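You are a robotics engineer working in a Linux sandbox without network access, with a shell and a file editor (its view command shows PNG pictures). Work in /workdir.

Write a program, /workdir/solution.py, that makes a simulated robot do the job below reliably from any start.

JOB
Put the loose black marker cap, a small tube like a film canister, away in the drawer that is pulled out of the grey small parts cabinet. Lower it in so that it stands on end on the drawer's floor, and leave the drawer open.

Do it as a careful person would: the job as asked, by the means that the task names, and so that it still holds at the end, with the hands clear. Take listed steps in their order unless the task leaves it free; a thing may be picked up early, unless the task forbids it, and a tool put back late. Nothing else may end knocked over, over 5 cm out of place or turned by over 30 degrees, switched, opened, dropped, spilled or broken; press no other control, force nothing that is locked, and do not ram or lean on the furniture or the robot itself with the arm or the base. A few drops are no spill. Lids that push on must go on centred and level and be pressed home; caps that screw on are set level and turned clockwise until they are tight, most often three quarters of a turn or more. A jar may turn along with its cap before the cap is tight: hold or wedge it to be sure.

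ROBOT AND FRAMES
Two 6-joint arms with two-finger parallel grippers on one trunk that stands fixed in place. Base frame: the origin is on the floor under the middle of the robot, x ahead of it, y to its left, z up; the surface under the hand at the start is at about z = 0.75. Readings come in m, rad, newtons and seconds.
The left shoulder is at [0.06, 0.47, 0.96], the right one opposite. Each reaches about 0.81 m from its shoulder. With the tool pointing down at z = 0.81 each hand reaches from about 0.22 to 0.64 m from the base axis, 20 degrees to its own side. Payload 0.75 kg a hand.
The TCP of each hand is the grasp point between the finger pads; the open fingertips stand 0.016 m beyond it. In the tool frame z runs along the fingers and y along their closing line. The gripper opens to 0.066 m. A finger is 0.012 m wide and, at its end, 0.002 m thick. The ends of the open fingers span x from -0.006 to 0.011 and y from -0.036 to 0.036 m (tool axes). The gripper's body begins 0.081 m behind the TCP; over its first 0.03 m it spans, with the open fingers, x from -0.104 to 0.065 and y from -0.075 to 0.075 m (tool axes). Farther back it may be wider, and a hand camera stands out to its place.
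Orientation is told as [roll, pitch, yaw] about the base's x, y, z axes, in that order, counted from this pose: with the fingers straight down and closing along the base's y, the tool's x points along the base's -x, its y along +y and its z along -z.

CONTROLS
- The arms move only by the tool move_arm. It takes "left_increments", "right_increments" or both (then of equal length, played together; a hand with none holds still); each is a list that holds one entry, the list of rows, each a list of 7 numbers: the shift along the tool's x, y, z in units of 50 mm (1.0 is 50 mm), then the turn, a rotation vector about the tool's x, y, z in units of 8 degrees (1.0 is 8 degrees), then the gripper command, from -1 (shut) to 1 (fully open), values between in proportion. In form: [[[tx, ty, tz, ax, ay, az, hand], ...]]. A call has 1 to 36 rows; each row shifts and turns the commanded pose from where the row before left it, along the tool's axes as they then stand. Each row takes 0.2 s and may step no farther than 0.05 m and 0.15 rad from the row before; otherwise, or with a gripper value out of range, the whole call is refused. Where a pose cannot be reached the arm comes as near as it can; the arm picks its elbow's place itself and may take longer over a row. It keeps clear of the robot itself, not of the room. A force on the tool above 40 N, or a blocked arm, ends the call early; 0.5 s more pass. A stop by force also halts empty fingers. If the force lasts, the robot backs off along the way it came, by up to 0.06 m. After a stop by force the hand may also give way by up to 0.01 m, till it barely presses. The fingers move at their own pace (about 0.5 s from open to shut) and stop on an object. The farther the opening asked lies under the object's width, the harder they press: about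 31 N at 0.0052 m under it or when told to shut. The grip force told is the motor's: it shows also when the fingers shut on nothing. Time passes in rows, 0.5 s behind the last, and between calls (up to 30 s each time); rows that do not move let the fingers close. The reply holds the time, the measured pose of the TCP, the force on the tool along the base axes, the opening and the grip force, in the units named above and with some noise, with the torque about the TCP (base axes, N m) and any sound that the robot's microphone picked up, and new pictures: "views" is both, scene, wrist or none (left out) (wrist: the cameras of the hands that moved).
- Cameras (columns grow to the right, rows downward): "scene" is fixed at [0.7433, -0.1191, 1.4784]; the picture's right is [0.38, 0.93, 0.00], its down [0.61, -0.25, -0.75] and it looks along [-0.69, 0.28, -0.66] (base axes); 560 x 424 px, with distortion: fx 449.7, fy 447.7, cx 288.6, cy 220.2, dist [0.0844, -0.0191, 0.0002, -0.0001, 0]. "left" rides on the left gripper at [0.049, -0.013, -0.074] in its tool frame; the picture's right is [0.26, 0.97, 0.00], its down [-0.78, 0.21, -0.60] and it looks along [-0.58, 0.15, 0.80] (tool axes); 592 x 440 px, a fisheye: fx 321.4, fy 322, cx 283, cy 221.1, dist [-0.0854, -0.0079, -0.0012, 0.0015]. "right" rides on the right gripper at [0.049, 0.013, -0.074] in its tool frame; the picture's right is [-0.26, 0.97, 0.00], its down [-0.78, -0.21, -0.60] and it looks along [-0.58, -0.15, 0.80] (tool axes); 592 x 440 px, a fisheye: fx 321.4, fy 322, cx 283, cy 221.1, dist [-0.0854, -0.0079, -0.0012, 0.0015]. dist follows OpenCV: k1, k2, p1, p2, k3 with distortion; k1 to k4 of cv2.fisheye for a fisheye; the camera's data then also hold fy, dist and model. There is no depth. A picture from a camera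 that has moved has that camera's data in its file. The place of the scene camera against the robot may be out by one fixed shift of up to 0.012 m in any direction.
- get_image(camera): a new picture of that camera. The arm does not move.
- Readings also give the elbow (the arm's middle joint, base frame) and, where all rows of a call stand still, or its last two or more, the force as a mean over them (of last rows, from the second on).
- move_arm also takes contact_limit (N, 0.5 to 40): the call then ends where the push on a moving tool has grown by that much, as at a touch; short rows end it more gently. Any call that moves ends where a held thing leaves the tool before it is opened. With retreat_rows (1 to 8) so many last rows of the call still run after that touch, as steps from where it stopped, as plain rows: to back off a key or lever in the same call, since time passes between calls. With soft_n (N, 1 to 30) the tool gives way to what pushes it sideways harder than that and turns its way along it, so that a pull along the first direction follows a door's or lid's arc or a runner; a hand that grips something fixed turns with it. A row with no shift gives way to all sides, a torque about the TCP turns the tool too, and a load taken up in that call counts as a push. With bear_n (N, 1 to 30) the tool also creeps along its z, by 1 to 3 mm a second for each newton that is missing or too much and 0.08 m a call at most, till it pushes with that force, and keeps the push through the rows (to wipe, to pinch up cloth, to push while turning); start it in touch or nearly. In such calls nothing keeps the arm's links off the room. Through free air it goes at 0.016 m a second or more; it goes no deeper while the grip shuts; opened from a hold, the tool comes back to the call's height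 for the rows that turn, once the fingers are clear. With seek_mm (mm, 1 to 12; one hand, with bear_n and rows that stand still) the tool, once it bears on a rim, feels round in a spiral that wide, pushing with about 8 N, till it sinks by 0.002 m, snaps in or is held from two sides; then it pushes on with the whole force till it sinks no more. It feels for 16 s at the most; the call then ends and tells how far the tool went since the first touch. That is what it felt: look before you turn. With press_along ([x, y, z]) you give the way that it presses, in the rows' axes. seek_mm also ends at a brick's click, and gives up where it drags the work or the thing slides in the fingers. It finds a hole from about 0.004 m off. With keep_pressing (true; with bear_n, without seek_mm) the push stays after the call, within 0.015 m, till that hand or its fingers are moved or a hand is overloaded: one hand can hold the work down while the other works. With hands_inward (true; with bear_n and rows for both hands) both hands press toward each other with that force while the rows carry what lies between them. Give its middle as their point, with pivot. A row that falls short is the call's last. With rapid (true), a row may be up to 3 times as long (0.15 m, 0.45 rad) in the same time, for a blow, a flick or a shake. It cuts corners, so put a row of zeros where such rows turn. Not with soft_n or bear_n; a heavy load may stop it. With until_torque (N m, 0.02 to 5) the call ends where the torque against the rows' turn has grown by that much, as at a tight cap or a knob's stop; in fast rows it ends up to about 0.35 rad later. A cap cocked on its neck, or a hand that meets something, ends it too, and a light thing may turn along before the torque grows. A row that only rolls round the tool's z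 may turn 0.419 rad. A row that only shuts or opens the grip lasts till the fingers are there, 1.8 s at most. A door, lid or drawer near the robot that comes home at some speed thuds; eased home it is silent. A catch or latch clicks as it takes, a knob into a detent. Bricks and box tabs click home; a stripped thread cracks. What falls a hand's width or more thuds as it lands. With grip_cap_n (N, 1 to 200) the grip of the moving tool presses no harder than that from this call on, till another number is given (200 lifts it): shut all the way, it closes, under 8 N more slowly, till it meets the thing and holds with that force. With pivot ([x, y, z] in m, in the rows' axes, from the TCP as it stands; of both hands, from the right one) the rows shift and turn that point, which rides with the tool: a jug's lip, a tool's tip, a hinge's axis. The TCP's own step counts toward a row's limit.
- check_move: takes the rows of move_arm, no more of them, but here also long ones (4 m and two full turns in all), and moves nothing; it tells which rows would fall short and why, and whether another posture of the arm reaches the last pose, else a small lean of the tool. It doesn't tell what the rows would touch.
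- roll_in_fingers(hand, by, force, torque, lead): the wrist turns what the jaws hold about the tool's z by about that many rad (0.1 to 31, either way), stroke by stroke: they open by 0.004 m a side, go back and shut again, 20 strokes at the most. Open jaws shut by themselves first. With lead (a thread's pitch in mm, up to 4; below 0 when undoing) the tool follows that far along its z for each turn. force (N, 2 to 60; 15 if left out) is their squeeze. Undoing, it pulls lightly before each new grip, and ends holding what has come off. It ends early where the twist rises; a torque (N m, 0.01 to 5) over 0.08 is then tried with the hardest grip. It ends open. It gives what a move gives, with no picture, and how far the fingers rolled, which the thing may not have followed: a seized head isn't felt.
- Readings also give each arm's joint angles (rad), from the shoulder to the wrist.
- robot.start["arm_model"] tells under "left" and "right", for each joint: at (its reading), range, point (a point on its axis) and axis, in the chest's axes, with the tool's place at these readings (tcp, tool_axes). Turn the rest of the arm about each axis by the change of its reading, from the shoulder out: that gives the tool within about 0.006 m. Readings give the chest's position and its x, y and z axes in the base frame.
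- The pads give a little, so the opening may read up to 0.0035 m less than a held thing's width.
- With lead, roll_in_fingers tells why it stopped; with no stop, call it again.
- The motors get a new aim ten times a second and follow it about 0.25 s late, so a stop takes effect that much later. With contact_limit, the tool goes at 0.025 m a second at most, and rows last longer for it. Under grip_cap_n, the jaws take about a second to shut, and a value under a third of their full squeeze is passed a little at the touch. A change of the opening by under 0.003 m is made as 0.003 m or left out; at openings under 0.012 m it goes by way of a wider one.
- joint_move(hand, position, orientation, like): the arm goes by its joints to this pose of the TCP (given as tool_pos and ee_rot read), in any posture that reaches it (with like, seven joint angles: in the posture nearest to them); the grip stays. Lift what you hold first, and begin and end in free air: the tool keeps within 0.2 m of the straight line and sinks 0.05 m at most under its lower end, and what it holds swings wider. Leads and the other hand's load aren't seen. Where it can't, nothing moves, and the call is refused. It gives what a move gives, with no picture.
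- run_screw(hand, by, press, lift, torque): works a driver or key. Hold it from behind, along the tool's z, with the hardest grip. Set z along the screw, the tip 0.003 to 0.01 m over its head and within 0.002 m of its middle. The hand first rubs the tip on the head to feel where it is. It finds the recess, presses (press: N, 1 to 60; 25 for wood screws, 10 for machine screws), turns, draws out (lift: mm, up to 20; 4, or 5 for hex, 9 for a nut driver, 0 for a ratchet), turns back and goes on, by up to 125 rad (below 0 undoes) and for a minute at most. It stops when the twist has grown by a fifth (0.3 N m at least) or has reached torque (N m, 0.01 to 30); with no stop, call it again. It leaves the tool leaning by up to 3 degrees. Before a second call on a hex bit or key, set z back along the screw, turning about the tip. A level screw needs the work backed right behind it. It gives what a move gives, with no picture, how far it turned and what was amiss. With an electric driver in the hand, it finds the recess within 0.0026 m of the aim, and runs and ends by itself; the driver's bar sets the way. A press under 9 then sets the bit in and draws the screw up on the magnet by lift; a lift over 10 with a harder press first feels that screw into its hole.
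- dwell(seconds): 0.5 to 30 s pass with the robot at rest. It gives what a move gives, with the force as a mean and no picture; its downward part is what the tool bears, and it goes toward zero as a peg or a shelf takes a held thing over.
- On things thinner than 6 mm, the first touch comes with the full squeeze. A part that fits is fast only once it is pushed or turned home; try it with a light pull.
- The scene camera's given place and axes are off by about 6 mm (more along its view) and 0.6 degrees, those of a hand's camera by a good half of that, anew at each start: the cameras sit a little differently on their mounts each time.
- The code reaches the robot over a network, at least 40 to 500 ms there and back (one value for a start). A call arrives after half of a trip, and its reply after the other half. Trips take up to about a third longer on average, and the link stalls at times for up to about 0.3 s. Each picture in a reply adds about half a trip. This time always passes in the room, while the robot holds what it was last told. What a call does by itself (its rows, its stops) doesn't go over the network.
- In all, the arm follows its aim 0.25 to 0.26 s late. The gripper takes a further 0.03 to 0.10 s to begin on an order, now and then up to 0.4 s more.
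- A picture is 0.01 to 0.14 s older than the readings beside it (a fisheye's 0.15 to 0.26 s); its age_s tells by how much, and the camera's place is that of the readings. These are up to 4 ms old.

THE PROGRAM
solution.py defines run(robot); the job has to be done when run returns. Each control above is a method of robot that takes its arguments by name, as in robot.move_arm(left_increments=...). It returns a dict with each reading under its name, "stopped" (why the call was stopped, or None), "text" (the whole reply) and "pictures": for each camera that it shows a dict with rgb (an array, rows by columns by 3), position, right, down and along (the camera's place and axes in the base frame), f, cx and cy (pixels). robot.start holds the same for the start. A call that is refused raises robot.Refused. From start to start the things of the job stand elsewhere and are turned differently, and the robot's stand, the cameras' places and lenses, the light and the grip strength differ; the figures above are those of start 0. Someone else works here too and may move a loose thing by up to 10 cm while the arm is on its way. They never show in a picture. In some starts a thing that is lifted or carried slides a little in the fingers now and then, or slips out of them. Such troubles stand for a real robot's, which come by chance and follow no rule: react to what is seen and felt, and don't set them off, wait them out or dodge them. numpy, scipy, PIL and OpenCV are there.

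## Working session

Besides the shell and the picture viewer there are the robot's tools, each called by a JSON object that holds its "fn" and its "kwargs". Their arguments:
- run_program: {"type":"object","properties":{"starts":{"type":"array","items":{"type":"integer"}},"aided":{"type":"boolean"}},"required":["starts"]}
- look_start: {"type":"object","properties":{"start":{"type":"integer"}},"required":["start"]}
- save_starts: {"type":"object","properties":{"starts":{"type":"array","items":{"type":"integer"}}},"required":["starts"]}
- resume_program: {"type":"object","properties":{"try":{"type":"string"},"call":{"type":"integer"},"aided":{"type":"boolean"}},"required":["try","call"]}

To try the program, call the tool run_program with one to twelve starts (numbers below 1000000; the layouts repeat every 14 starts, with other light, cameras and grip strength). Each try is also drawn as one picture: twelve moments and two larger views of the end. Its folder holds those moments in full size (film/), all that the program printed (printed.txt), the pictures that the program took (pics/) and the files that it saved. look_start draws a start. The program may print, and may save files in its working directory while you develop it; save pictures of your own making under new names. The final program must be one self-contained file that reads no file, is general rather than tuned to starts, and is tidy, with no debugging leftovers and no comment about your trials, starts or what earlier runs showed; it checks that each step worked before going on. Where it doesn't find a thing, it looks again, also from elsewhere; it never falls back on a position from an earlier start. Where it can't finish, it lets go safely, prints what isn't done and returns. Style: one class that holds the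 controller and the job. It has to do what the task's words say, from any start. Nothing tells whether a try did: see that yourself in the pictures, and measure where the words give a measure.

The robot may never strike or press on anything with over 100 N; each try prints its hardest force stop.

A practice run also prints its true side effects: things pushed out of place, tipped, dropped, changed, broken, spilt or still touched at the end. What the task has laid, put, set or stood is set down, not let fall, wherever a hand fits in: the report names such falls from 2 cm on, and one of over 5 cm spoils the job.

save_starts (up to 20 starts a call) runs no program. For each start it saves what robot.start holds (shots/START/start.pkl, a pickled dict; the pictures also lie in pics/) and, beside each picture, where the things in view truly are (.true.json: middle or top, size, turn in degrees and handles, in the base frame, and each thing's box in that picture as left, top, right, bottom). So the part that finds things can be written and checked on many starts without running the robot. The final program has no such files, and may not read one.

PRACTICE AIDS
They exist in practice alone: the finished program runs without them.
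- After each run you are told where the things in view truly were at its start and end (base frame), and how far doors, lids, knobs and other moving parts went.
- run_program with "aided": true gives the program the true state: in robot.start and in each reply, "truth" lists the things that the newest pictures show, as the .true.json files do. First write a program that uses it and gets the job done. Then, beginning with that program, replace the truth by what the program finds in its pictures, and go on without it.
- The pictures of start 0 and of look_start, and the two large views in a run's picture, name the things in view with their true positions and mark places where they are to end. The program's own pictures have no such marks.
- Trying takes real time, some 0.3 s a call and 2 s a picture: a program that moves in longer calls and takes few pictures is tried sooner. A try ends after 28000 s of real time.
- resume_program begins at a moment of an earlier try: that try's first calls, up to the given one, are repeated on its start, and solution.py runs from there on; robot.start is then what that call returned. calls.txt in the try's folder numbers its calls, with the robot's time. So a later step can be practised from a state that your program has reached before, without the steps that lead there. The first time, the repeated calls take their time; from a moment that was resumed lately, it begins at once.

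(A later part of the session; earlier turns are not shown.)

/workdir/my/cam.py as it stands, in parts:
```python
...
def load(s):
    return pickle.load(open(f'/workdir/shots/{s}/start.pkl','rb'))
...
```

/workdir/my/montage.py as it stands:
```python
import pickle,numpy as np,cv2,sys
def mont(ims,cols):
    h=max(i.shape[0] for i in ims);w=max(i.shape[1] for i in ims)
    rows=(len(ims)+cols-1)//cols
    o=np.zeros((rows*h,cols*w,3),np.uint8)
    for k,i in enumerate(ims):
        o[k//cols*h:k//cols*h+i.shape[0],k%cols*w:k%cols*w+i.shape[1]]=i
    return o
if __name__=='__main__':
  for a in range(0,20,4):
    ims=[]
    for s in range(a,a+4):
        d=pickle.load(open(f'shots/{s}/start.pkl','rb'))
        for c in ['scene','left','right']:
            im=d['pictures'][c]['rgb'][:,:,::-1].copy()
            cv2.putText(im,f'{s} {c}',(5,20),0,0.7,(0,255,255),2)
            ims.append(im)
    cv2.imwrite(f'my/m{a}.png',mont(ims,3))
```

{"fn": "run_program", "kwargs": {"starts": [0], "aided": true}}

```text
start 0: the program ran to its end; ended at 59 s after 46 calls; force stops 0; side effects: none; picture: runs/003_start0/film.png
truly, at the start (base frame, m): marker cap middle [0.37, -0.059, 0.773], turned 90.0 degrees; upper right parts drawer middle [0.371, 0.177, 0.865], slid to 0.13 (shut 0.0, open 0.14); white thermo-hygrometer middle [0.55, 0.316, 0.96], turned 132.0 degrees; upper left parts drawer middle [0.501, 0.325, 0.865], slid to 0.0 (shut 0.0, open 0.14); grey small parts cabinet middle [0.51, 0.251, 0.837], turned 90.0 degrees; lower right parts drawer middle [0.501, 0.177, 0.78], slid to 0.0 (shut 0.0, open 0.14); lower left parts drawer middle [0.501, 0.325, 0.78], slid to 0.0 (shut 0.0, open 0.14)
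truly, at the end (base frame, m): marker cap middle [0.366, -0.069, 0.773], turned 90.0 degrees; upper right parts drawer middle [0.371, 0.177, 0.865], slid to 0.13 (shut 0.0, open 0.14); lower right parts drawer middle [0.501, 0.177, 0.78], slid to 0.0 (shut 0.0, open 0.14); white thermo-hygrometer middle [0.55, 0.316, 0.96], turned 132.0 degrees; upper left parts drawer middle [0.501, 0.325, 0.865], slid to 0.0 (shut 0.0, open 0.14); grey small parts cabinet middle [0.51, 0.251, 0.837], turned 90.0 degrees; lower left parts drawer middle [0.501, 0.325, 0.78], slid to 0.0 (shut 0.0, open 0.14)
truly, parts that move: upper right parts drawer slides from 0 (shut) to 140 (open) mm: 130 at the start, 130 to 130 on the way, 130 at the end; upper left parts drawer slides from 0 (shut) to 140 (open) mm: 0 at the start, 0 to 0 on the way, 0 at the end; lower right parts drawer slides from 0 (shut) to 140 (open) mm: 0 at the start, 0 to 0 on the way, 0 at the end; lower left parts drawer slides from 0 (shut) to 140 (open) mm: 0 at the start, 0 to 0 on the way, 0 at the end
e_rot: [0.009, 0.005, -0.002]
left_ft_force: [-0.3, 0.6, -0.5]
left_moment: [-0.02, -0.01, -0.03]
left_grip_width: 0.0661
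left_finger_force: 0.1
left_joint angles: [0.867, 0.073, 0.0, 1.337, -0.002, 1.744, 0.864]
left_elbow: [0.1128, 0.408, 1.255]
right_tool_pos: [0.3687, -0.0601, 0.7901]
right_ee_rot: [-0.007, 0.007, 0.003]
right_ft_force: [4.0, 6.4, 0.0]
right_moment: [-0.2, 0.13, 0.03]
right_grip_width: 0.0167
right_finger_force: 30.9
right_joint angles: [0.925, 0.771, 0.0, 1.3, 0.002, 1.08, 0.92]
right_elbow: [0.2121, -0.2691, 1.134]
right joints allow a turn about the tool's z of: [2.094, -3.84]
chest position: [0.0001, -0.0001, 0.9599]
chest axes: [[1.0, 0.0, 0.0], [0.0, 1.0, 0.0], [0.0, 0.0, 1.0]]
stopped in row 4 (right hand): the force on the tool changed by as much as was asked; the commanded pose now lies on the row's line, as far along as the tool got
open 55.5 [0.3687, -0.0602, 0.7899] [-0.007, 0.007, 0.003] [3.2, 4.8, -0.1] 0.0331 0.1 None
   want [ 0.37  -0.059  0.873]
up 58.3 [0.3674, -0.0621, 0.8565] [-0.026, 0.021, -0.005] [-1.6, -0.6, -8.6] 0.0331 0.1 None
{'stopped': None, 'text': 'right hand would fall short: row 1 (row 1: the arm is stretched; short by 0.304 m and 0.0 rad; no clear posture reaches the last pose from here)', 'right hand would fall short': 'row 1 (row 1: the arm is stretched; short by 0.304 m and 0.0 rad; no clear posture reaches the last pose from here)', 'truth': [{'name': 'marker cap', 'centre': [0.366, -0.069, 0.773], 'size': [0.018, 0.018, 0.046], 'yaw': 90.0, 'tilt': 0, 'foot_top_z': [0.75, 0.796]}, {'name': 'upper right parts drawer', 'centre': [0.371, 0.177, 0.865], 'moves': 'slides', 'axis': [-1.0, 0.0, 0.0], 'now': 0.13, 'shut_open': [0.0, 0.14]}, {'name': 'lower right parts drawer', 'centre': [0.501, 0.177, 0.78], 'moves': 'slides', 'axis': [-1.0, 0.0, 0.0], 'now': 0.0, 'shut_open': [0.0, 0.14]}, {'name': 'white thermo-hygrometer', 'centre': [0.55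, 0.316, 0.96], 'size': [0.095, 0.04, 0.07], 'yaw': 132.0, 'tilt': 0, 'foot_top_z': [0.925, 0.995]}, {'name': 'upper left parts drawer', 'centre': [0.501, 0.325, 0.865], 'moves': 'slides', 'axis': [-1.0, 0.0, 0.0], 'now': 0.0, 'shut_open': [0.0, 0.14]}, {'name': 'grey small parts cabinet', 'centre': [0.51, 0.251, 0.837], 'size': [0.3, 0.2, 0.175], 'yaw': 90.0, 'tilt': 0, 'foot_top_z': [0.75, 0.925]}, {'name': 'lower left parts drawer', 'centre': [0.501, 0.325, 0.78], 'moves': 'slides', 'axis': [-1.0, 0.0, 0.0], 'now': 0.0, 'shut_open': [0.0, 0.14]}], 'pictures': {}}
```

```bash
cd /workdir; ls runs/003_start0 runs/003_start0/pics | head -60 | tr '\n' ' '; grep -v -E '^(left_|right_|chest|time)' runs/003_start0/printed.txt | cut -c1-200; head -5 runs/003_start0/calls.txt | cut -c1-200
```

```text
runs/003_start0: calls.txt film film.png log.pkl pics printed.txt solution.py  runs/003_start0/pics: 000_left.json 000_left.png 000_right.json 000_right.png 000_scene.json 000_scene.png 004_right.json 004_right.png 004_scene.json 004_scene.png 007_right.json 007_right.png 008_right.json 008_right.png 010_right.json 010_right.png 027_right.json 027_right.png 027_scene.json 027_scene.png 028_right.json 028_right.png 029_right.json 029_right.png 030_right.json 030_right.png 030_scene.json 030_scene.png 047_right.json 047_right.png 049_right.json 049_right.png 051_right.json 051_right.png 052_right.json 052_right.png 052_scene.json 052_scene.png start 0.0 [0.2876, -0.0417, 1.1017] [-0.012, 0.005, 0.0] [0.1, 1.4, 2.3] 0.0661 0.0 None
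[{'name': 'marker cap', 'centre': [0.37, -0.059, 0.773], 'size': [0.018, 0.018, 0.046], 'yaw': 90.0, 'tilt': 0, 'foot_top_z': [0.75, 0.796]}, {'name': 'upper right parts drawer', 'centre': [0.371, 0.1
still 1.0 [0.2876, -0.0417, 1.1016] [-0.012, 0.005, 0.0] [1.6, 2.5, 2.6] 0.0661 0.0 None
still 2.2 [0.2877, -0.0417, 1.1016] [-0.012, 0.005, 0.0] [0.3, 2.1, 1.2] 0.0661 0.1 None
still 3.4 [0.2877, -0.0418, 1.1016] [-0.012, 0.005, 0.0] [1.3, 2.4, 2.0] 0.0661 0.0 None
   want [ 0.37  -0.059  0.923]
a 5.7 [0.3693, -0.0578, 0.9318] [0.012, -0.007, -0.003] [1.8, 3.4, 5.8] 0.0661 0.1 None
right joints allow a turn about the tool's z of: [2.094, -3.84]
still 7.0 [0.3693, -0.058, 0.9313] [0.012, -0.007, -0.003] [0.9, 2.1, 5.3] 0.0661 0.0 None
still 8.1 [0.3692, -0.0579, 0.9311] [0.011, -0.005, -0.004] [0.4, 2.1, 4.5] 0.0661 0.1 None
   want [ 0.37  -0.059  0.853]
b 9.6 [0.37, -0.0578, 0.8543] [0.007, -0.004, 0.005] [1.5, 3.4, 5.1] 0.0661 0.1 None
   want [ 0.37  -0.059  0.853]
b 10.8 [0.3702, -0.0588, 0.8523] [0.004, 0.0, 0.002] [0.7, 0.9, 4.7] 0.0661 0.0 None
   want [ 0.37  -0.059  0.823]
c 12.2 [0.3701, -0.0621, 0.8222] [-0.002, 0.003, -0.002] [-3.2, -2.9, 3.3] 0.0661 0.1 None
[0.002, 0, 0] 13.2 [0.3699, -0.0632, 0.8198] [-0.012, 0.01, 0.0] [-12.3, -15.8, 1.7] 0.0661 0.0 None
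[0.002, 0, 0] 14.2 [0.3714, -0.0627, 0.8195] [-0.012, 0.012, 0.0] [-13.1, -15.5, 2.2] 0.0661 0.1 None
[0.002, 0, 0] 15.1 [0.373, -0.0621, 0.8192] [-0.012, 0.012, 0.0] [-12.1, -15.1, 1.6] 0.0661 0.1 None
[-0.002, 0, 0] 16.1 [0.3732, -0.062, 0.8192] [-0.012, 0.012, 0.0] [-3.9, -4.3, 2.2] 0.0661 0.0 None
[-0.002, 0, 0] 17.0 [0.3729, -0.0626, 0.8183] [-0.012, 0.012, 0.0] [4.3, 5.6, 3.1] 0.0661 0.1 None
[-0.002, 0, 0] 17.9 [0.3717, -0.0623, 0.8174] [-0.014, 0.012, -0.002] [5.8, 7.2, 3.1] 0.0661 0.1 None
[0, 0.002, 0] 18.8 [0.3706, -0.0622, 0.8168] [-0.016, 0.012, -0.004] [-3.6, -7.5, 1.3] 0.0661 0.0 None
[0, 0.002, 0] 19.8 [0.3702, -0.0598, 0.8184] [-0.014, 0.01, -0.004] [-11.2, -15.3, 1.3] 0.0661 0.1 None
[0, -0.002, 0] 20.6 [0.3703, -0.0595, 0.8186] [-0.014, 0.009, -0.003] [-1.0, -0.3, 2.1] 0.0661 0.1 None
[0, -0.002, 0] 21.6 [0.369, -0.061, 0.8171] [-0.017, 0.013, -0.004] [5.3, 8.7, 2.5] 0.0661 0.1 None
[0, 0, 0.002] 22.5 [0.369, -0.061, 0.8169] [-0.017, 0.013, -0.004] [2.7, 4.0, 0.6] 0.0661 0.1 None
[0, 0, 0.002] 23.5 [0.3688, -0.0614, 0.8168] [-0.019, 0.014, -0.003] [2.2, 3.5, -1.4] 0.0661 0.0 None
[0, 0, -0.002] 24.4 [0.369, -0.0617, 0.8166] [-0.019, 0.014, -0.003] [6.9, 9.2, 1.3] 0.0661 0.1 None
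[0, 0, -0.002] 25.3 [0.3692, -0.0615, 0.8165] [-0.017, 0.012, -0.003] [2.8, 3.4, 3.0] 0.0661 0.0 None
   want [ 0.37  -0.059  0.781]
d 27.0 [0.3726, -0.0576, 0.7874] [0.011, -0.009, -0.004] [1.8, 3.3, 6.0] 0.0661 0.0 None
half 28.5 [0.3722, -0.0582, 0.7859] [0.009, -0.007, -0.004] [-0.2, 1.1, 3.6] 0.0331 0.1 None
shut 30.5 [0.3721, -0.0584, 0.7856] [0.007, -0.005, -0.004] [-3.2, -3.9, 4.9] 0.0167 30.4 None
right joints allow a turn about the tool's z of: [2.094, -3.84]
   want [ 0.37  -0.059  0.823]
lift 32.3 [0.3647, -0.0658, 0.7994] [-0.037, 0.026, -0.002] [1.2, 0.0, -9.0] 0.0167 31.0 None
   want [ 0.37  -0.059  0.791]
low 33.8 [0.3714, -0.0567, 0.7999] [0.009, -0.005, 0.004] [0.8, 0.6, -3.9] 0.0167 31.2 None
dn 35.2 [0.3718, -0.0559, 0.8002] [0.012, -0.009, 0.003] [0.4, 1.8, -1.5] 0.0167 31.1 None
dn 36.5 [0.3727, -0.0548, 0.8003] [0.018, -0.012, 0.003] [0.9, 1.6, -0.9] 0.0167 31.3 None
dn 37.8 [0.3731, -0.0543, 0.8004] [0.02, -0.014, 0.004] [-1.6, -1.3, 0.4] 0.0167 31.1 None
dn 39.2 [0.3738, -0.0536, 0.8002] [0.023, -0.018, 0.003] [-0.5, -1.3, 2.1] 0.0167 31.1 None
dn 40.5 [0.3742, -0.053, 0.8004] [0.026, -0.019, 0.003] [0.7, -0.2, 1.9] 0.0167 31.4 None
dn 41.8 [0.3743, -0.0528, 0.8003] [0.028, -0.021, 0.003] [-1.4, -1.8, 2.3] 0.0167 30.6 None
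dn 43.1 [0.3747, -0.0523, 0.8002] [0.03, -0.023, 0.004] [-3.8, -4.0, 4.1] 0.0167 30.8 None
dn 44.4 [0.3754, -0.0515, 0.7998] [0.034, -0.026, 0.003] [-2.2, -3.6, 4.0] 0.0167 30.7 None
dn 45.7 [0.3757, -0.0512, 0.7981] [0.035, -0.026, 0.004] [-0.6, -1.8, 4.8] 0.0167 31.2 None
dn 47.0 [0.3756, -0.0514, 0.7955] [0.033, -0.024, 0.004] [-3.6, -3.9, 4.0] 0.0167 30.5 None
dn 48.3 [0.3757, -0.051, 0.7947] [0.035, -0.026, 0.002] [-1.5, -2.6, 5.1] 0.0167 31.0 None
dn 49.6 [0.3757, -0.0511, 0.7925] [0.035, -0.026, 0.004] [-2.3, -1.5, 5.3] 0.0167 31.6 None
pressed 50.8 [0.3756, -0.0512, 0.7922] [0.035, -0.026, 0.004] [-2.3, -3.3, 4.0] 0.0167 31.4 None
   want [ 0.37  -0.059  0.803]
lift 52.2 [0.3675, -0.0617, 0.7901] [-0.014, 0.012, 0.003] [2.4, 3.0, -4.2] 0.0167 30.9 None
   want [ 0.37  -0.059  0.763]
touch 53.7 [0.3687, -0.0601, 0.7901] [-0.007, 0.007, 0.003] [4.0, 6.4, 0.0] 0.0167 30.9 stopped in row 4 (right hand): the force on the tool changed by as much as was asked; the commanded pose now lie
right joints allow a turn about the tool's z of: [2.094, -3.84]
stopped in row 4 (right hand): the force on the tool changed by as much as was asked; the commanded pose now lies on the row's line, as far along as the tool got
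open 55.5 [0.3687, -0.0602, 0.7899] [-0.007, 0.007, 0.003] [3.2, 4.8, -0.1] 0.0331 0.1 None
   want [ 0.37  -0.059  0.873]
up 58.3 [0.3674, -0.0621, 0.8565] [-0.026, 0.021, -0.005] [-1.6, -0.6, -8.6] 0.0331 0.1 None
{'stopped': None, 'text': 'right hand would fall short: row 1 (row 1: the arm is stretched; short by 0.304 m and 0.0 rad; no clear posture reaches the last pose from here)', 'right hand would fall sho
1 1.0 s move_arm
2 2.2 s move_arm
3 3.4 s move_arm
4 5.7 s move_arm
5 7.0 s move_arm
```

```bash
cd /workdir; python3 -c "
import sys; sys.path.insert(0,'my')
from cam import *
from montage import mont
ims=[cv2.imread(f'runs/003_start0/pics/{n}.png') for n in ['004_right','010_right','027_right','029_right','030_right','030_scene']]
cv2.imwrite('my/z.png',mont(ims,3))
"
```

```text
(no output)
```

View /workdir/my/z.png

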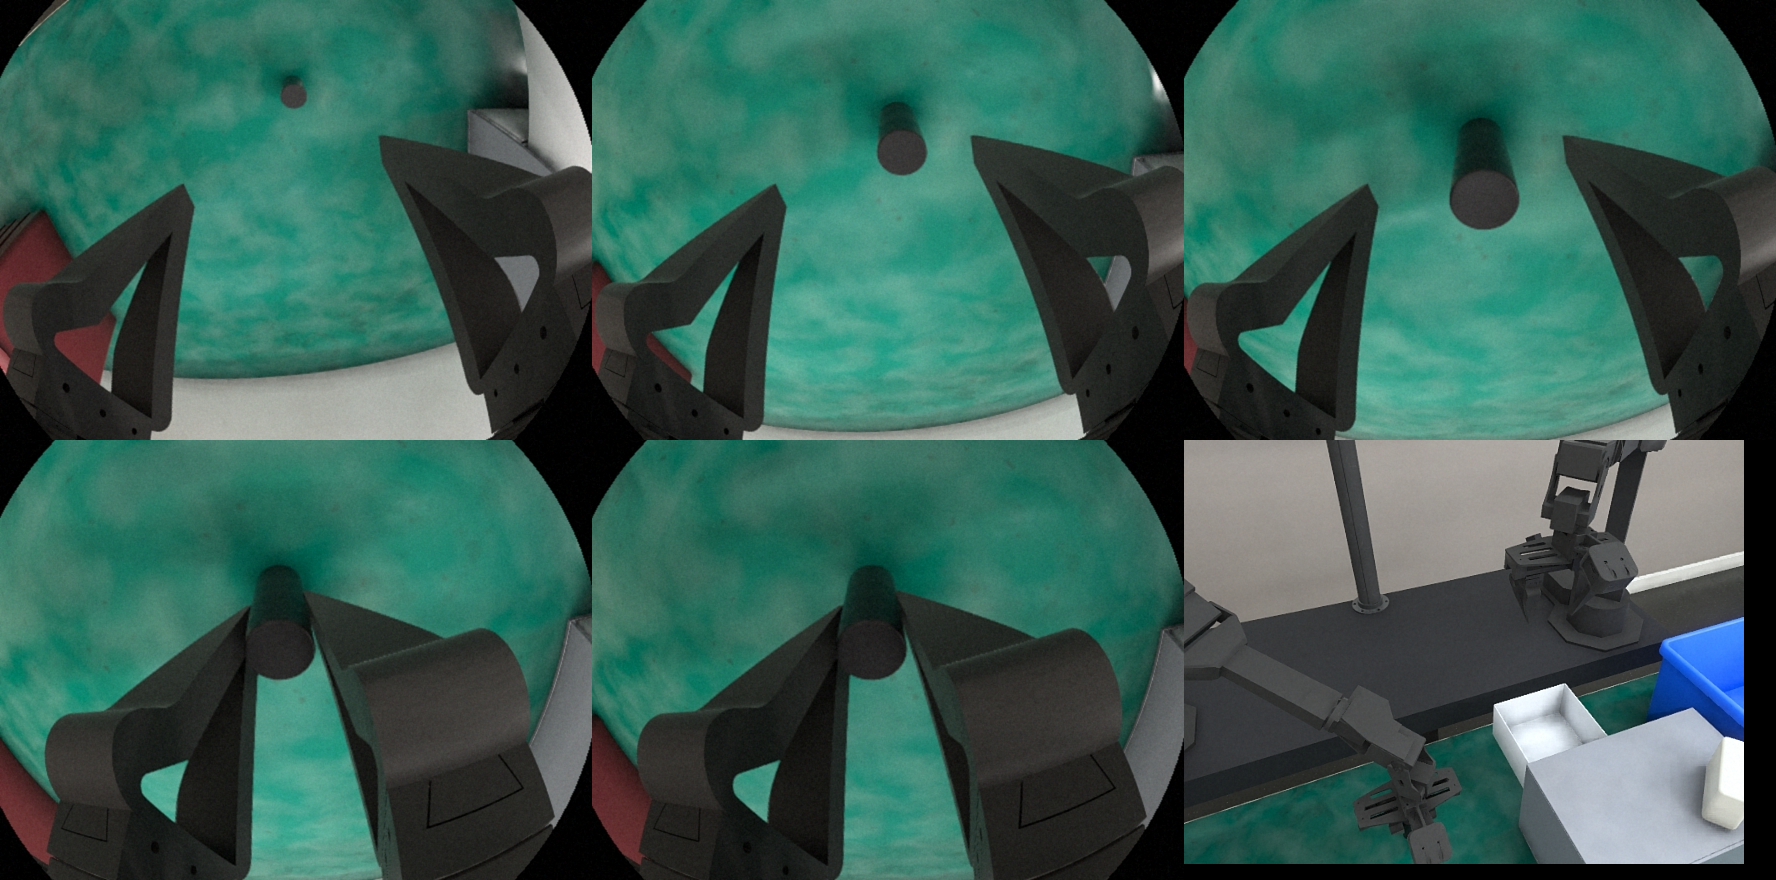

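```bash
cd /workdir; cat > my/kin.py <<'E'
import numpy as np
from scipy.spatial.transform import Rotation as Rot
R0=np.diag([-1.,1,-1])
class Kin:
    def __init__(s,start,h):
        m=start['arm_model'][h]; k=[0,1,3,4,5,6]; s.k=k
        C=np.array(start['chest axes'],float).T; c=np.array(start['chest position'])
        s.at=np.array(m['at'])[k]; s.rng=np.array(m['range'])[k]
        s.pt=np.array(m['point'])[k]@C.T+c; a=np.array(m['axis'])[k]@C.T; s.ax=a/np.linalg.norm(a,axis=1,keepdims=True)
        s.tcp=C@m['tcp']+c; s.R=Rot.from_matrix(C@np.array(m['tool_axes']).T).as_matrix()
    def fk(s,q):
        R=np.eye(3); t=np.zeros(3); A=[];P=[]
        for a,p,d in zip(s.ax,s.pt,q-s.at):
            A.append(R@a); P.append(R@p+t)
            Q=Rot.from_rotvec(a*d).as_matrix(); t=t+R@(p-Q@p); R=R@Q
        p=R@s.tcp+t; A=np.array(A)
        return p,R@s.R,np.vstack([np.cross(A,p-np.array(P)).T,A.T])
    def ik(s,p,R,q):
        q=np.array(q,float)
        for _ in range(40):
            a,B,J=s.fk(q); e=np.r_[p-a,Rot.from_matrix(R@B.T).as_rotvec()]
            if np.abs(e).max()<1e-6: break
            d=np.linalg.solve(J.T@J+1e-6*np.eye(6),J.T@e); q+=d*min(1,.4/np.abs(d).max())
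        return q
def pose(r,h): return np.array(r[h+'_tool_pos']),Rot.from_euler('xyz',r[h+'_ee_rot']).as_matrix()@R0
E
cat my/kin.py > solution.py; cat >> solution.py <<'E'
import pickle
np.set_printoptions(precision=4,suppress=True,linewidth=160)
def run(robot):
    LOG=[]; H=('left','right')
    K={h:Kin(robot.start,h) for h in H}; q={}; cmd={}
    for h,y in zip(H,(.25,-.25)):
        p=np.array([.38,y,1.13])
        r=robot.joint_move(hand=h,position=p.tolist(),orientation=[0,0,0],like=robot.start[h+'_joint angles'])
        cmd[h]=(p,R0); q[h]=K[h].ik(p,R0,np.array(r[h+'_joint angles'])[K[h].k])
        print(r['time'],r[h+'_tool_pos'],r[h+'_ee_rot'],r['stopped'])
    def rows(h,qs):
        o=[]
        for x in qs:
            p,R,_=K[h].fk(x); a,A=cmd[h]
            o.append([*(A.T@(p-a)/.05).tolist(),*(np.degrees(Rot.from_matrix(A.T@R).as_rotvec())/8).tolist(),1.]); cmd[h]=(p,R); q[h]=x
        return [o]
    def mv(tag,dq,n,tail=2):
        r=robot.move_arm(**{h+'_increments':rows(h,[q[h]+np.array(dq)*min(1,(i+1)/n) for i in range(n+tail)]) for h in H})
        LOG.append((tag,{h:q[h].copy() for h in H},r))
    for rep,base in enumerate(([0,0,0,0,0,0],[-.0,.35,-.65,0,.3,0])):
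        mv('base',base,10)
        for s in (1,-1):
            mv('all',np.array([1,1,1,1,1,1])*.08*s,3)
            mv('wait',[0]*6,1); mv('wait',[0]*6,1,8)
            mv('back',np.array([1,1,1,1,1,1])*-.08*s,3)
        for s in (1,-1):
            for i in range(10): mv('step',np.ones(6)*.008*s,1,0)
        mv('mix',np.array([1,-1,1,-1,1,-1])*.08,3)
        mv('mix',np.array([1,-1,1,-1,1,-1])*-.08,3)
        mv('slow',np.array([1,-1,-1,1,1,-1])*.08,12)
        mv('slow',np.array([1,-1,-1,1,1,-1])*-.08,12)
    pickle.dump((robot.start,LOG),open('log.pkl','wb'))
E
cat > my/fric.py <<'E'
import sys,pickle; sys.path.insert(0,'my')
from kin import *
np.set_printoptions(precision=1,suppress=True,linewidth=200)
st,L=pickle.load(open(sys.argv[1]+'/log.pkl','rb'))
K={h:Kin(st,h) for h in('left','right')}
for tag,q,r in L:
    if len(sys.argv)>2 and tag in('step','wait'): continue
    o=''
    for h in K:
        qr=np.array(r[h+'_joint angles'])[K[h].k]; qm=K[h].ik(*pose(r,h),qr); J=K[h].fk(qm)[2]
        tau=J.T@np.r_[r[h+'_ft_force'],r[h+'_moment']]
        f=lambda v,w=5,p=0:' '.join(f'{x:{w}.{p}f}' for x in v)
        o+=' | '+f((q[h]-qm)*1e3,4)+' t'+f(tau,5,1)+f' fk{np.linalg.norm(K[h].fk(qr)[0]-r[h+"_tool_pos"])*1e3:.1f}'
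    print(f'{tag:5}',o)
E
```

```text
(no output)
```

{"fn": "run_program", "kwargs": {"starts": [0,5,14]}}

```text
start 0: the program ran to its end; ended at 98 s after 68 calls; force stops 3, the hardest at 40 N; side effects: none; picture: runs/004_start0/film.png
truly, at the start (base frame, m): marker cap middle [0.37, -0.059, 0.773], turned 90.0 degrees; upper right parts drawer middle [0.371, 0.177, 0.865], slid to 0.13 (shut 0.0, open 0.14); white thermo-hygrometer middle [0.55, 0.316, 0.96], turned 132.0 degrees; upper left parts drawer middle [0.501, 0.325, 0.865], slid to 0.0 (shut 0.0, open 0.14); grey small parts cabinet middle [0.51, 0.251, 0.837], turned 90.0 degrees; lower right parts drawer middle [0.501, 0.177, 0.78], slid to 0.0 (shut 0.0, open 0.14); lower left parts drawer middle [0.501, 0.325, 0.78], slid to 0.0 (shut 0.0, open 0.14)
truly, at the end (base frame, m): marker cap middle [0.37, -0.059, 0.773], turned 90.0 degrees; upper right parts drawer middle [0.371, 0.177, 0.865], slid to 0.13 (shut 0.0, open 0.14); white thermo-hygrometer middle [0.55, 0.316, 0.96], turned 132.0 degrees; upper left parts drawer middle [0.501, 0.325, 0.865], slid to 0.0 (shut 0.0, open 0.14); grey small parts cabinet middle [0.51, 0.251, 0.837], turned 90.0 degrees; lower right parts drawer middle [0.501, 0.177, 0.78], slid to 0.0 (shut 0.0, open 0.14); lower left parts drawer middle [0.501, 0.325, 0.78], slid to 0.0 (shut 0.0, open 0.14); dark red crate middle [0.52, -0.53, 0.86], turned 90.0 degrees
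truly, parts that move: upper right parts drawer slides from 0 (shut) to 140 (open) mm: 130 at the start, 130 to 130 on the way, 130 at the end; upper left parts drawer slides from 0 (shut) to 140 (open) mm: 0 at the start, 0 to 0 on the way, 0 at the end; lower right parts drawer slides from 0 (shut) to 140 (open) mm: 0 at the start, 0 to 0 on the way, 0 at the end; lower left parts drawer slides from 0 (shut) to 140 (open) mm: 0 at the start, 0 to 0 on the way, 0 at the end
1.1 [0.3775, 0.2489, 1.1246] [0.009, 0.007, 0.0] None
2.7 [0.3838, -0.245, 1.1166] [-0.019, 0.031, -0.004] None

start 5: the program ran to its end; ended at 92 s after 68 calls; force stops 0; side effects: none; picture: runs/004_start5/film.png
truly, at the start (base frame, m): marker cap middle [0.37, -0.233, 0.773], turned 90.0 degrees; upper right parts drawer middle [0.371, 0.003, 0.865], slid to 0.13 (shut 0.0, open 0.14); white thermo-hygrometer middle [0.55, 0.142, 0.96], turned 132.0 degrees; upper left parts drawer middle [0.501, 0.151, 0.865], slid to 0.0 (shut 0.0, open 0.14); grey small parts cabinet middle [0.51, 0.077, 0.837], turned 90.0 degrees; lower right parts drawer middle [0.501, 0.003, 0.78], slid to 0.0 (shut 0.0, open 0.14); lower left parts drawer middle [0.501, 0.151, 0.78], slid to 0.0 (shut 0.0, open 0.14); dark red crate middle [0.52, -0.58, 0.86], turned 90.0 degrees
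truly, at the end (base frame, m): marker cap middle [0.37, -0.233, 0.773], turned 90.0 degrees; upper right parts drawer middle [0.371, 0.003, 0.865], slid to 0.13 (shut 0.0, open 0.14); white thermo-hygrometer middle [0.55, 0.142, 0.96], turned 132.0 degrees; upper left parts drawer middle [0.501, 0.151, 0.865], slid to 0.0 (shut 0.0, open 0.14); grey small parts cabinet middle [0.51, 0.077, 0.837], turned 90.0 degrees; blue crate middle [0.42, 0.437, 0.852], turned 90.0 degrees; lower left parts drawer middle [0.501, 0.151, 0.78], slid to 0.0 (shut 0.0, open 0.14); lower right parts drawer middle [0.501, 0.003, 0.78], slid to 0.0 (shut 0.0, open 0.14)
truly, parts that move: upper right parts drawer slides from 0 (shut) to 140 (open) mm: 130 at the start, 130 to 130 on the way, 130 at the end; upper left parts drawer slides from 0 (shut) to 140 (open) mm: 0 at the start, 0 to 0 on the way, 0 at the end; lower right parts drawer slides from 0 (shut) to 140 (open) mm: 0 at the start, 0 to 0 on the way, 0 at the end; lower left parts drawer slides from 0 (shut) to 140 (open) mm: 0 at the start, 0 to 0 on the way, 0 at the end
1.7 [0.3843, 0.2457, 1.1166] [0.024, 0.03, 0.002] None
2.9 [0.3799, -0.2521, 1.1245] [-0.005, 0.012, 0.004] None

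start 14: the program ran to its end; ended at 95 s after 68 calls; force stops 1, the hardest at 40 N; side effects: none; picture: runs/004_start14/film.png
truly, at the start (base frame, m): marker cap middle [0.37, -0.059, 0.773], turned 90.0 degrees; upper right parts drawer middle [0.371, 0.177, 0.865], slid to 0.13 (shut 0.0, open 0.14); white thermo-hygrometer middle [0.55, 0.316, 0.96], turned 132.0 degrees; upper left parts drawer middle [0.501, 0.325, 0.865], slid to 0.0 (shut 0.0, open 0.14); grey small parts cabinet middle [0.51, 0.251, 0.837], turned 90.0 degrees; lower right parts drawer middle [0.501, 0.177, 0.78], slid to 0.0 (shut 0.0, open 0.14); lower left parts drawer middle [0.501, 0.325, 0.78], slid to 0.0 (shut 0.0, open 0.14)
truly, at the end (base frame, m): marker cap middle [0.37, -0.059, 0.773], turned 90.0 degrees; upper right parts drawer middle [0.371, 0.177, 0.865], slid to 0.13 (shut 0.0, open 0.14); white thermo-hygrometer middle [0.55, 0.316, 0.96], turned 132.0 degrees; upper left parts drawer middle [0.501, 0.325, 0.865], slid to 0.0 (shut 0.0, open 0.14); grey small parts cabinet middle [0.51, 0.251, 0.837], turned 90.0 degrees; lower right parts drawer middle [0.501, 0.177, 0.78], slid to 0.0 (shut 0.0, open 0.14); lower left parts drawer middle [0.501, 0.325, 0.78], slid to 0.0 (shut 0.0, open 0.14); dark red crate middle [0.52, -0.53, 0.86], turned 90.0 degrees
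truly, parts that move: upper right parts drawer slides from 0 (shut) to 140 (open) mm: 130 at the start, 130 to 130 on the way, 130 at the end; upper left parts drawer slides from 0 (shut) to 140 (open) mm: 0 at the start, 0 to 0 on the way, 0 at the end; lower right parts drawer slides from 0 (shut) to 140 (open) mm: 0 at the start, 0 to 0 on the way, 0 at the end; lower left parts drawer slides from 0 (shut) to 140 (open) mm: 0 at the start, 0 to 0 on the way, 0 at the end
1.1 [0.3774, 0.2494, 1.1246] [0.009, 0.009, -0.002] None
2.6 [0.3838, -0.245, 1.1158] [-0.023, 0.031, -0.002] None
```

```bash
cd /workdir; python3 my/fric.py runs/004_start5; python3 -c "
import pickle
for s in (0,14):
  st,L=pickle.load(open(f'runs/004_start{s}/log.pkl','rb'))
  for i,(t,q,r) in enumerate(L):
    if r['stopped']: print(s,i,t,r['stopped'],r['left_tool_pos'],r['right_tool_pos'],r['left_ft_force'],r['right_ft_force'],r['left_joint angles'],r['right_joint angles'])
"
```

```text
base   |   -2  -37    2    3   -4   -5 t  0.1  -0.3  -4.0   0.1  -2.8   0.0 fk0.8 |    5   -1  -16   -3    4    8 t -0.1   1.5   5.5  -0.1   3.2  -0.1 fk0.4
all    |    1   -4    5    5   -0   -1 t -0.2  -1.8  -1.9  -0.1  -0.5  -0.0 fk0.6 |    4   -5    5    2    4    0 t -0.0  -2.1  -2.3  -0.0  -0.7  -0.0 fk0.5
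wait   |    1   -4    4    4   -1   -1 t -0.3  -1.7  -1.9  -0.1  -0.6  -0.0 fk0.3 |    4   -6    4    0    4    0 t -0.1  -1.6  -1.8  -0.1  -0.6   0.0 fk0.4
wait   |    0   -4    2    4   -1   -1 t -0.3  -1.7  -1.3  -0.2  -0.1  -0.0 fk0.5 |    4   -5    1    0    5    0 t -0.3  -1.2  -1.1  -0.3  -0.2   0.0 fk0.5
back   |   -2  -36  -15    2   -4   -2 t  0.1   3.5   2.5   0.2   0.1  -0.0 fk0.6 |   -3  -39  -11   -2   -8   -3 t  0.4   3.4   2.5   0.3   0.3   0.0 fk0.3
all    |   -3  -38   -9   -4   -7   -4 t  0.4   2.9   1.0   0.3  -0.6   0.0 fk0.2 |   -3  -34  -18   -5   -3   -4 t  0.6   3.6   3.0   0.5   0.7  -0.0 fk0.5
wait   |   -4  -37   -8   -3   -6   -4 t  0.2   2.3   0.5   0.2  -0.7  -0.0 fk0.4 |   -3  -35  -14   -4   -6   -4 t  0.5   3.0   2.0   0.4   0.3   0.0 fk0.4
wait   |   -2  -36   -7   -4   -6   -2 t  0.5   1.6  -0.1   0.3  -0.9  -0.0 fk0.3 |   -3  -32  -14   -3   -3   -5 t  0.6   2.3   1.0   0.4  -0.2   0.0 fk0.8
back   |    1   -1    1    3    4   -4 t  0.1  -2.5  -2.4  -0.1  -0.7   0.0 fk0.6 |    4   -0    2   -1    1    6 t -0.3  -2.2  -2.2  -0.3  -0.8   0.0 fk0.7
step   |    2   -2   -1    0    3    3 t -0.4  -1.5  -0.4  -0.2   0.3   0.0 fk0.6 |    4   -2    2    2    3    5 t -0.3  -1.8  -2.1  -0.2  -1.0   0.0 fk0.4
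step   |    4    1   -1   -1    5    2 t  0.0  -2.2  -2.1  -0.1  -0.6  -0.0 fk0.3 |    3    4   -6    3    8   -0 t -0.6  -2.0  -1.3  -0.3  -0.1  -0.0 fk0.6
step   |    3   -0   -1   -1    5   -0 t  0.0  -1.7  -0.9  -0.0   0.0  -0.0 fk0.4 |    3   -2    2    5    2    6 t -0.4  -2.1  -2.2  -0.3  -0.7  -0.0 fk0.2
step   |    0    1    0    7    5    3 t -0.1  -1.9  -2.4  -0.1  -1.0   0.0 fk0.3 |    4   -0    1    2    3    3 t -0.3  -2.3  -2.1  -0.2  -0.6  -0.0 fk0.6
step   |    3    2   -2    2    7    1 t -0.6  -2.3  -2.5  -0.3  -0.7   0.0 fk0.2 |    4   -3    2    3    1    0 t -0.1  -1.5  -1.1  -0.2  -0.3  -0.0 fk0.4
step   |    4   -2    1    1    4   -0 t -0.7  -1.9  -2.0  -0.4  -0.6  -0.0 fk0.4 |    4   -3    3    2    3    6 t -0.3  -1.7  -1.5  -0.2  -0.4   0.0 fk0.7
step   |    4    1   -5    1    8    5 t -0.6  -1.6  -1.3  -0.3  -0.3  -0.0 fk0.5 |    4   -2    1    2    6    5 t -0.3  -2.2  -2.2  -0.2  -0.6   0.0 fk0.4
step   |    2   -0   -1    6    6   -0 t -0.3  -1.6  -1.1  -0.3  -0.2   0.0 fk0.5 |    3    1   -2    1   10    1 t -0.3  -1.9  -2.1  -0.2  -0.7   0.0 fk0.7
step   |    4   -1   -1    2    7    3 t -0.3  -2.5  -2.1  -0.2  -0.3   0.0 fk0.5 |   -0    0   -1    3    7    4 t -0.4  -2.1  -2.1  -0.2  -0.6   0.0 fk0.6
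step   |    2   -1    1    7    6   -0 t -0.0  -2.0  -2.3  -0.0  -0.7   0.0 fk0.2 |    0   -3    4    7    5    3 t -0.4  -2.0  -2.0  -0.2  -0.7  -0.0 fk0.5
step   |   -0   -9   -8   -0   -3   -2 t  0.6   0.4   2.1   0.2   1.5   0.0 fk0.3 |   -5  -12   -3   -0   -3   -2 t  0.5   0.1   1.9   0.3   1.4  -0.0 fk0.2
step   |   -5  -18   -7    2   -9   -3 t  0.5   1.6   4.3   0.2   2.4   0.0 fk0.6 |   -4  -19  -12   -6   -1   -8 t  0.2   1.0   1.3   0.1   0.7   0.0 fk0.4
step   |   -2  -25  -11   -3   -8    0 t  0.3   2.3   2.7   0.2   0.9   0.0 fk0.5 |   -5  -26  -12   -3   -5   -5 t  0.6   2.0   3.4   0.3   1.6  -0.0 fk0.3
step   |   -3  -33  -16   -2   -3   -5 t  0.3   3.0   2.7   0.2   0.5  -0.0 fk0.3 |   -6  -36  -12    1   -8   -4 t  0.4   3.1   2.9   0.2   0.6   0.0 fk0.2
step   |   -4  -38  -15   -2   -2   -2 t  0.4   3.2   2.5   0.3   0.2  -0.0 fk0.4 |   -4  -36  -19   -3    0    2 t  0.6   3.1   2.2   0.4   0.0  -0.0 fk0.1
step   |   -4  -39  -16   -4   -4   -2 t  0.0   3.3   2.4   0.1   0.1  -0.0 fk0.6 |   -5  -34  -23   -2    2   -6 t  0.4   2.7   2.2   0.3   0.3   0.0 fk0.3
step   |   -4  -40  -14   -3   -5   -7 t  0.4   2.8   1.8   0.2  -0.0  -0.0 fk0.4 |   -5  -39  -16   -1   -7   -2 t  0.5   3.0   2.2   0.3   0.3  -0.0 fk0.7
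step   |   -4  -42  -12   -3   -8   -2 t  0.5   2.9   2.0   0.4   0.0  -0.0 fk0.3 |   -6  -41  -10    2   -5   -0 t  0.7   3.0   2.3   0.4  -0.0  -0.0 fk0.6
step   |   -3  -38  -16   -1   -1   -2 t  0.6   2.9   2.0   0.4   0.1   0.0 fk0.8 |   -6  -37  -16   -0   -4   -7 t  0.5   3.0   2.2   0.4   0.3  -0.0 fk0.4
step   |   -6  -40  -13    2   -5   -2 t  0.5   3.1   2.0   0.3  -0.0  -0.0 fk0.6 |   -6  -35  -18   -1   -3   -4 t -0.1   3.4   2.5   0.1   0.3   0.0 fk0.6
mix    |    4  -39    8   -7    0   -6 t  0.2  -0.4  -5.2  -0.0  -3.9   0.0 fk0.4 |    5  -33   -0   -5    5   -5 t  0.3  -0.1  -4.1   0.1  -3.4  -0.0 fk0.3
mix    |   -3   -2  -16    3   -3    5 t  0.4   1.7   5.6   0.1   3.7   0.0 fk0.5 |   -4   -2  -14    7   -6    5 t  0.2   1.9   5.8   0.0   3.8  -0.0 fk0.6
slow   |    1  -34  -14    3    3   -2 t -0.3   3.2   2.5  -0.2  -0.2   0.0 fk0.1 |   -0  -34  -18    6    5   -7 t -0.1   2.4   1.8  -0.2  -0.3   0.1 fk0.2
slow   |   -2    0   -4   -5    4    6 t  0.3  -2.4  -2.6   0.2  -0.4  -0.1 fk0.6 |   -2   -0   -2   -3   -1    3 t  0.2  -2.2  -2.0   0.2  -0.1  -0.1 fk0.4
base   |   -1   10  -42   -1   19   -1 t  0.3   3.4   6.1   0.2   5.1  -0.1 fk0.2 |   -2   11  -41   -3   18    2 t  0.2   3.2   6.0   0.1   5.1  -0.1 fk0.5
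all    |    2   13  -35    6   27    4 t -0.5  -2.7  -2.1  -0.2  -0.7   0.0 fk0.3 |    5   17  -42    3   30    5 t -0.6  -2.4  -2.1  -0.2  -1.0   0.0 fk0.6
wait   |    1   13  -37    7   28    4 t -0.3  -2.4  -1.9  -0.1  -0.6   0.0 fk0.6 |    5   17  -44    2   30    5 t -0.7  -2.1  -1.5  -0.3  -0.4   0.0 fk0.5
wait   |    1   10  -35    6   26    6 t -0.2  -1.9  -0.9  -0.1   0.1   0.0 fk0.3 |    4   19  -50    3   32    5 t -0.5  -1.4  -0.8  -0.2  -0.1   0.1 fk0.5
back   |   -2  -32  -34   -4    9   -0 t  0.9   3.7   2.4   0.4   0.4  -0.0 fk0.3 |   -3  -34  -30   -5    1   -1 t  0.4   3.2   1.4   0.3  -0.3  -0.0 fk0.7
all    |   -3  -31  -22   -3    5   -5 t  0.6   0.3  -2.0   0.3  -2.9  -0.1 fk0.2 |   -6  -39  -14    0   -3   -7 t  0.3   4.2   2.9   0.3   1.0  -0.1 fk0.2
wait   |   -3  -28  -26   -1    8   -5 t  0.4   0.2  -1.9   0.2  -2.7   0.0 fk0.1 |   -6  -40   -9    1   -6   -6 t  0.6   3.2   2.2   0.4   0.7  -0.0 fk0.4
wait   |   -2  -34  -13   -2    1   -5 t  0.3   0.2  -1.8   0.2  -2.6   0.0 fk0.5 |   -6  -40   -6    1   -6   -7 t  0.4   2.2   1.1   0.3  -0.0  -0.0 fk0.6
back   |    4  -12    2    5   -5    1 t -0.3   3.0   5.4  -0.2   4.8   0.1 fk0.7 |    1    1  -11    3    9    1 t -0.2  -0.1   1.2  -0.1   1.5   0.0 fk0.5
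step   |    5   -6  -15    4    7    5 t -0.7   2.3   4.5  -0.3   3.9   0.0 fk0.5 |    3    3  -16    2   12    5 t -0.5  -3.0  -2.6  -0.3  -1.1   0.1 fk0.7
step   |    4   -2  -11    2    8   -0 t -0.3  -3.1  -2.9  -0.2  -1.3   0.1 fk0.3 |    0    4  -18    4   11   -1 t -0.5  -3.1  -2.8  -0.3  -1.2   0.0 fk0.4
step   |    3    3  -13    4   13    5 t -0.4  -1.7  -1.1  -0.2  -0.3   0.0 fk0.4 |    2    0   -6    2    8    1 t -0.4  -2.3  -1.8  -0.2  -0.7   0.0 fk0.8
step   |    5   -0   -8    2   10   -1 t -0.2  -2.0  -1.1  -0.2  -0.0   0.0 fk0.4 |    4   -3    1    1    5    3 t -0.5  -2.3  -2.0  -0.2  -1.0   0.1 fk0.5
step   |    1   -1  -16    8    8    1 t  0.1   1.9   3.9  -0.1   3.2   0.0 fk0.4 |    3   -0  -12    1   11    4 t -0.4  -1.5  -0.9  -0.1  -0.1  -0.0 fk0.5
step   |    3   -3   -9    2    5    4 t -0.5  -3.1  -2.8  -0.2  -1.1  -0.0 fk0.4 |    5   -8   -2   -1    2   -1 t -0.2  -2.6  -2.0  -0.1  -0.6   0.0 fk0.7
step   |    1    5  -20    3   15   -2 t -0.3  -2.3  -2.5  -0.1  -1.3   0.1 fk0.6 |    1   -7  -10   -3    5    0 t  0.2   1.5   3.6  -0.1   3.1   0.0 fk0.6
step   |    2    7  -20    7   16    6 t -0.4  -2.9  -2.2  -0.2  -0.7   0.0 fk0.8 |    2    4  -25    6   18   -1 t -0.3  -1.5  -1.1  -0.2  -0.5   0.1 fk0.5
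step   |    3   12  -29    3   22    3 t -0.3  -2.3  -1.8  -0.2  -0.7   0.1 fk0.6 |    4   12  -35    3   27    4 t -0.1  -2.0  -1.5  -0.1  -0.6   0.0 fk0.5
step   |    1   18  -42    8   31    7 t -0.5  -2.3  -2.1  -0.1  -0.9   0.0 fk0.4 |    2   16  -50    3   32    6 t -0.6  -2.0  -1.7  -0.2  -0.4  -0.0 fk0.4
step   |   -5   12  -54    3   25    0 t  0.4   2.9   5.6   0.1   4.3  -0.1 fk0.8 |   -5    7  -40   -3   18   -2 t  0.3   2.9   5.9  -0.0   4.6  -0.1 fk0.2
step   |   -4   -2  -32    1   10   -3 t  0.7   1.7   3.2   0.3   2.7  -0.0 fk0.4 |   -5   -4  -23   -1    6   -6 t  0.3  -0.3   0.7   0.2   1.2  -0.1 fk0.7
step   |   -4   -8  -20   -1    5    2 t  0.7   2.9   5.3   0.2   4.2  -0.1 fk0.7 |   -5  -11  -22    1    2   -8 t  0.3   2.8   4.3   0.1   3.4  -0.0 fk0.3
step   |   -3  -17  -15   -4   -0   -3 t -0.0   3.7   5.2  -0.0   3.5  -0.1 fk0.7 |   -4  -18  -11   -3    2   -4 t  0.5   3.0   4.7   0.2   3.4  -0.1 fk0.4
step   |   -4  -22  -25   -0   11   -3 t  0.3   0.0  -1.8   0.2  -2.1  -0.0 fk0.6 |   -5  -26  -17    1    1   -3 t -0.0   0.6  -0.7   0.1  -1.1  -0.1 fk0.8
step   |   -5  -32  -21    3   -1    1 t  0.4   3.0   2.7   0.2   1.2  -0.0 fk0.3 |   -3  -36  -12   -5   -7    1 t  0.4   3.4   3.1   0.2   1.5  -0.0 fk0.2
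step   |   -4  -39  -22   -1    1   -4 t  0.9   3.1   2.3   0.4   0.8  -0.0 fk0.4 |   -3  -38  -19   -5    3   -4 t  0.5   3.6   2.2   0.2   0.1  -0.0 fk0.2
step   |   -6  -38  -28    1    5    1 t  0.3   3.7   2.4   0.2   0.3   0.0 fk0.6 |   -3  -39  -18   -3    1   -6 t  0.4   1.6  -0.7   0.2  -2.0  -0.0 fk0.7
step   |   -4  -38  -24    0    4   -4 t  0.0   0.4  -2.1  -0.0  -2.9   0.0 fk0.4 |   -3  -38  -23   -2    3    0 t  0.5   2.2   0.2   0.3  -1.2  -0.0 fk0.3
step   |   -1  -42   -7   -5   -3   -1 t  0.5  -0.5  -2.9   0.3  -3.3  -0.1 fk1.1 |   -3  -41  -18   -3    1   -4 t  0.7   3.7   2.3   0.4   0.2  -0.0 fk0.4
mix    |    1  -14  -48   -0   32   -5 t -0.2  -0.2  -2.6  -0.1  -3.0  -0.1 fk0.1 |    4  -20  -41   -6   29   -8 t -0.2  -1.8  -5.9  -0.1  -5.7  -0.0 fk0.6
mix    |   -3   -8   -5    2  -10    2 t  0.2   2.6   5.6   0.0   5.6   0.0 fk0.5 |   -3   -7   -8   -0   -8    1 t  0.3  -0.1   1.5   0.1   2.3   0.0 fk0.6
slow   |   -1  -15  -56   12   28   -3 t -0.9   0.4  -1.9  -0.4  -2.9   0.1 fk0.4 |    1  -14  -55    6   30   -4 t -0.6   1.6  -0.7  -0.4  -2.4   0.1 fk0.3
slow   |   -2    4  -22   -4   10   -0 t  0.3   0.8   2.3   0.1   2.3  -0.0 fk0.4 |   -4   -7   -8    1   -0    1 t -0.2  -2.3  -2.2  -0.1  -1.0  -0.0 fk0.9
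0 46 step stopped in row 1 (right hand): the force on the tool passed its limit at 40 N (the readings are from after the stop); the commanded pose is now the measured one [0.413, 0.2002, 1.1304] [0.4166, -0.1971, 1.1286] [11.6, -9.4, 10.9] [-18.6, -13.4, -16.8] [0.637, 0.522, 0.0, 0.571, 0.042, 2.166, 0.637] [0.639, 0.534, 0.0, 0.555, 0.04, 2.157, 0.639]
0 49 step stopped in row 1 (right hand): the force on the tool passed its limit at 40 N (the readings are from after the stop); the commanded pose is now the measured one [0.4025, 0.1923, 1.1226] [0.4112, -0.1874, 1.1191] [14.4, -12.2, 14.1] [-21.4, -17.4, -20.9] [0.66, 0.531, 0.0, 0.588, 0.059, 2.187, 0.66] [0.656, 0.55, 0.0, 0.564, 0.061, 2.157, 0.654]
0 52 step stopped in row 1 (right hand): the force on the tool passed its limit at 40 N (the readings are from after the stop); the commanded pose is now the measured one [0.395, 0.1892, 1.1174] [0.4079, -0.1805, 1.1131] [-5.1, 5.1, -3.8] [-14.2, -10.9, -13.1] [0.67, 0.531, 0.0, 0.613, 0.072, 2.196, 0.672] [0.668, 0.562, 0.0, 0.565, 0.07, 2.159, 0.668]
14 52 step stopped in row 1 (right hand): the force on the tool passed its limit at 40 N (the readings are from after the stop); the commanded pose is now the measured one [0.3934, 0.1857, 1.1033] [0.3996, -0.1815, 1.1043] [14.1, -9.8, 10.8] [-13.4, -10.8, -12.0] [0.677, 0.545, 0.0, 0.644, 0.077, 2.189, 0.675] [0.677, 0.552, 0.0, 0.623, 0.075, 2.162, 0.675]
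```

```bash
cd /workdir
python3 -c "
import sys; sys.path.insert(0,'my')
from cam import *
from montage import mont
ims=[]
for n in ['027_right','028_right','029_right','000_left']:
    im=cv2.imread(f'runs/003_start0/pics/{n}.png')
    im=(255*(im/255.)**.55).astype(np.uint8)
    im=cv2.resize(im,None,fx=1.5,fy=1.5,interpolation=cv2.INTER_CUBIC)[150:]
    for x in range(0,592,50):
        for y in range(100,440,50): cv2.drawMarker(im,(int(x*1.5),int(y*1.5)-150),(0,0,255),0,5)
    ims.append(im)
cv2.imwrite('my/z.png',mont(ims,2))
"
```

```text
(no output)
```

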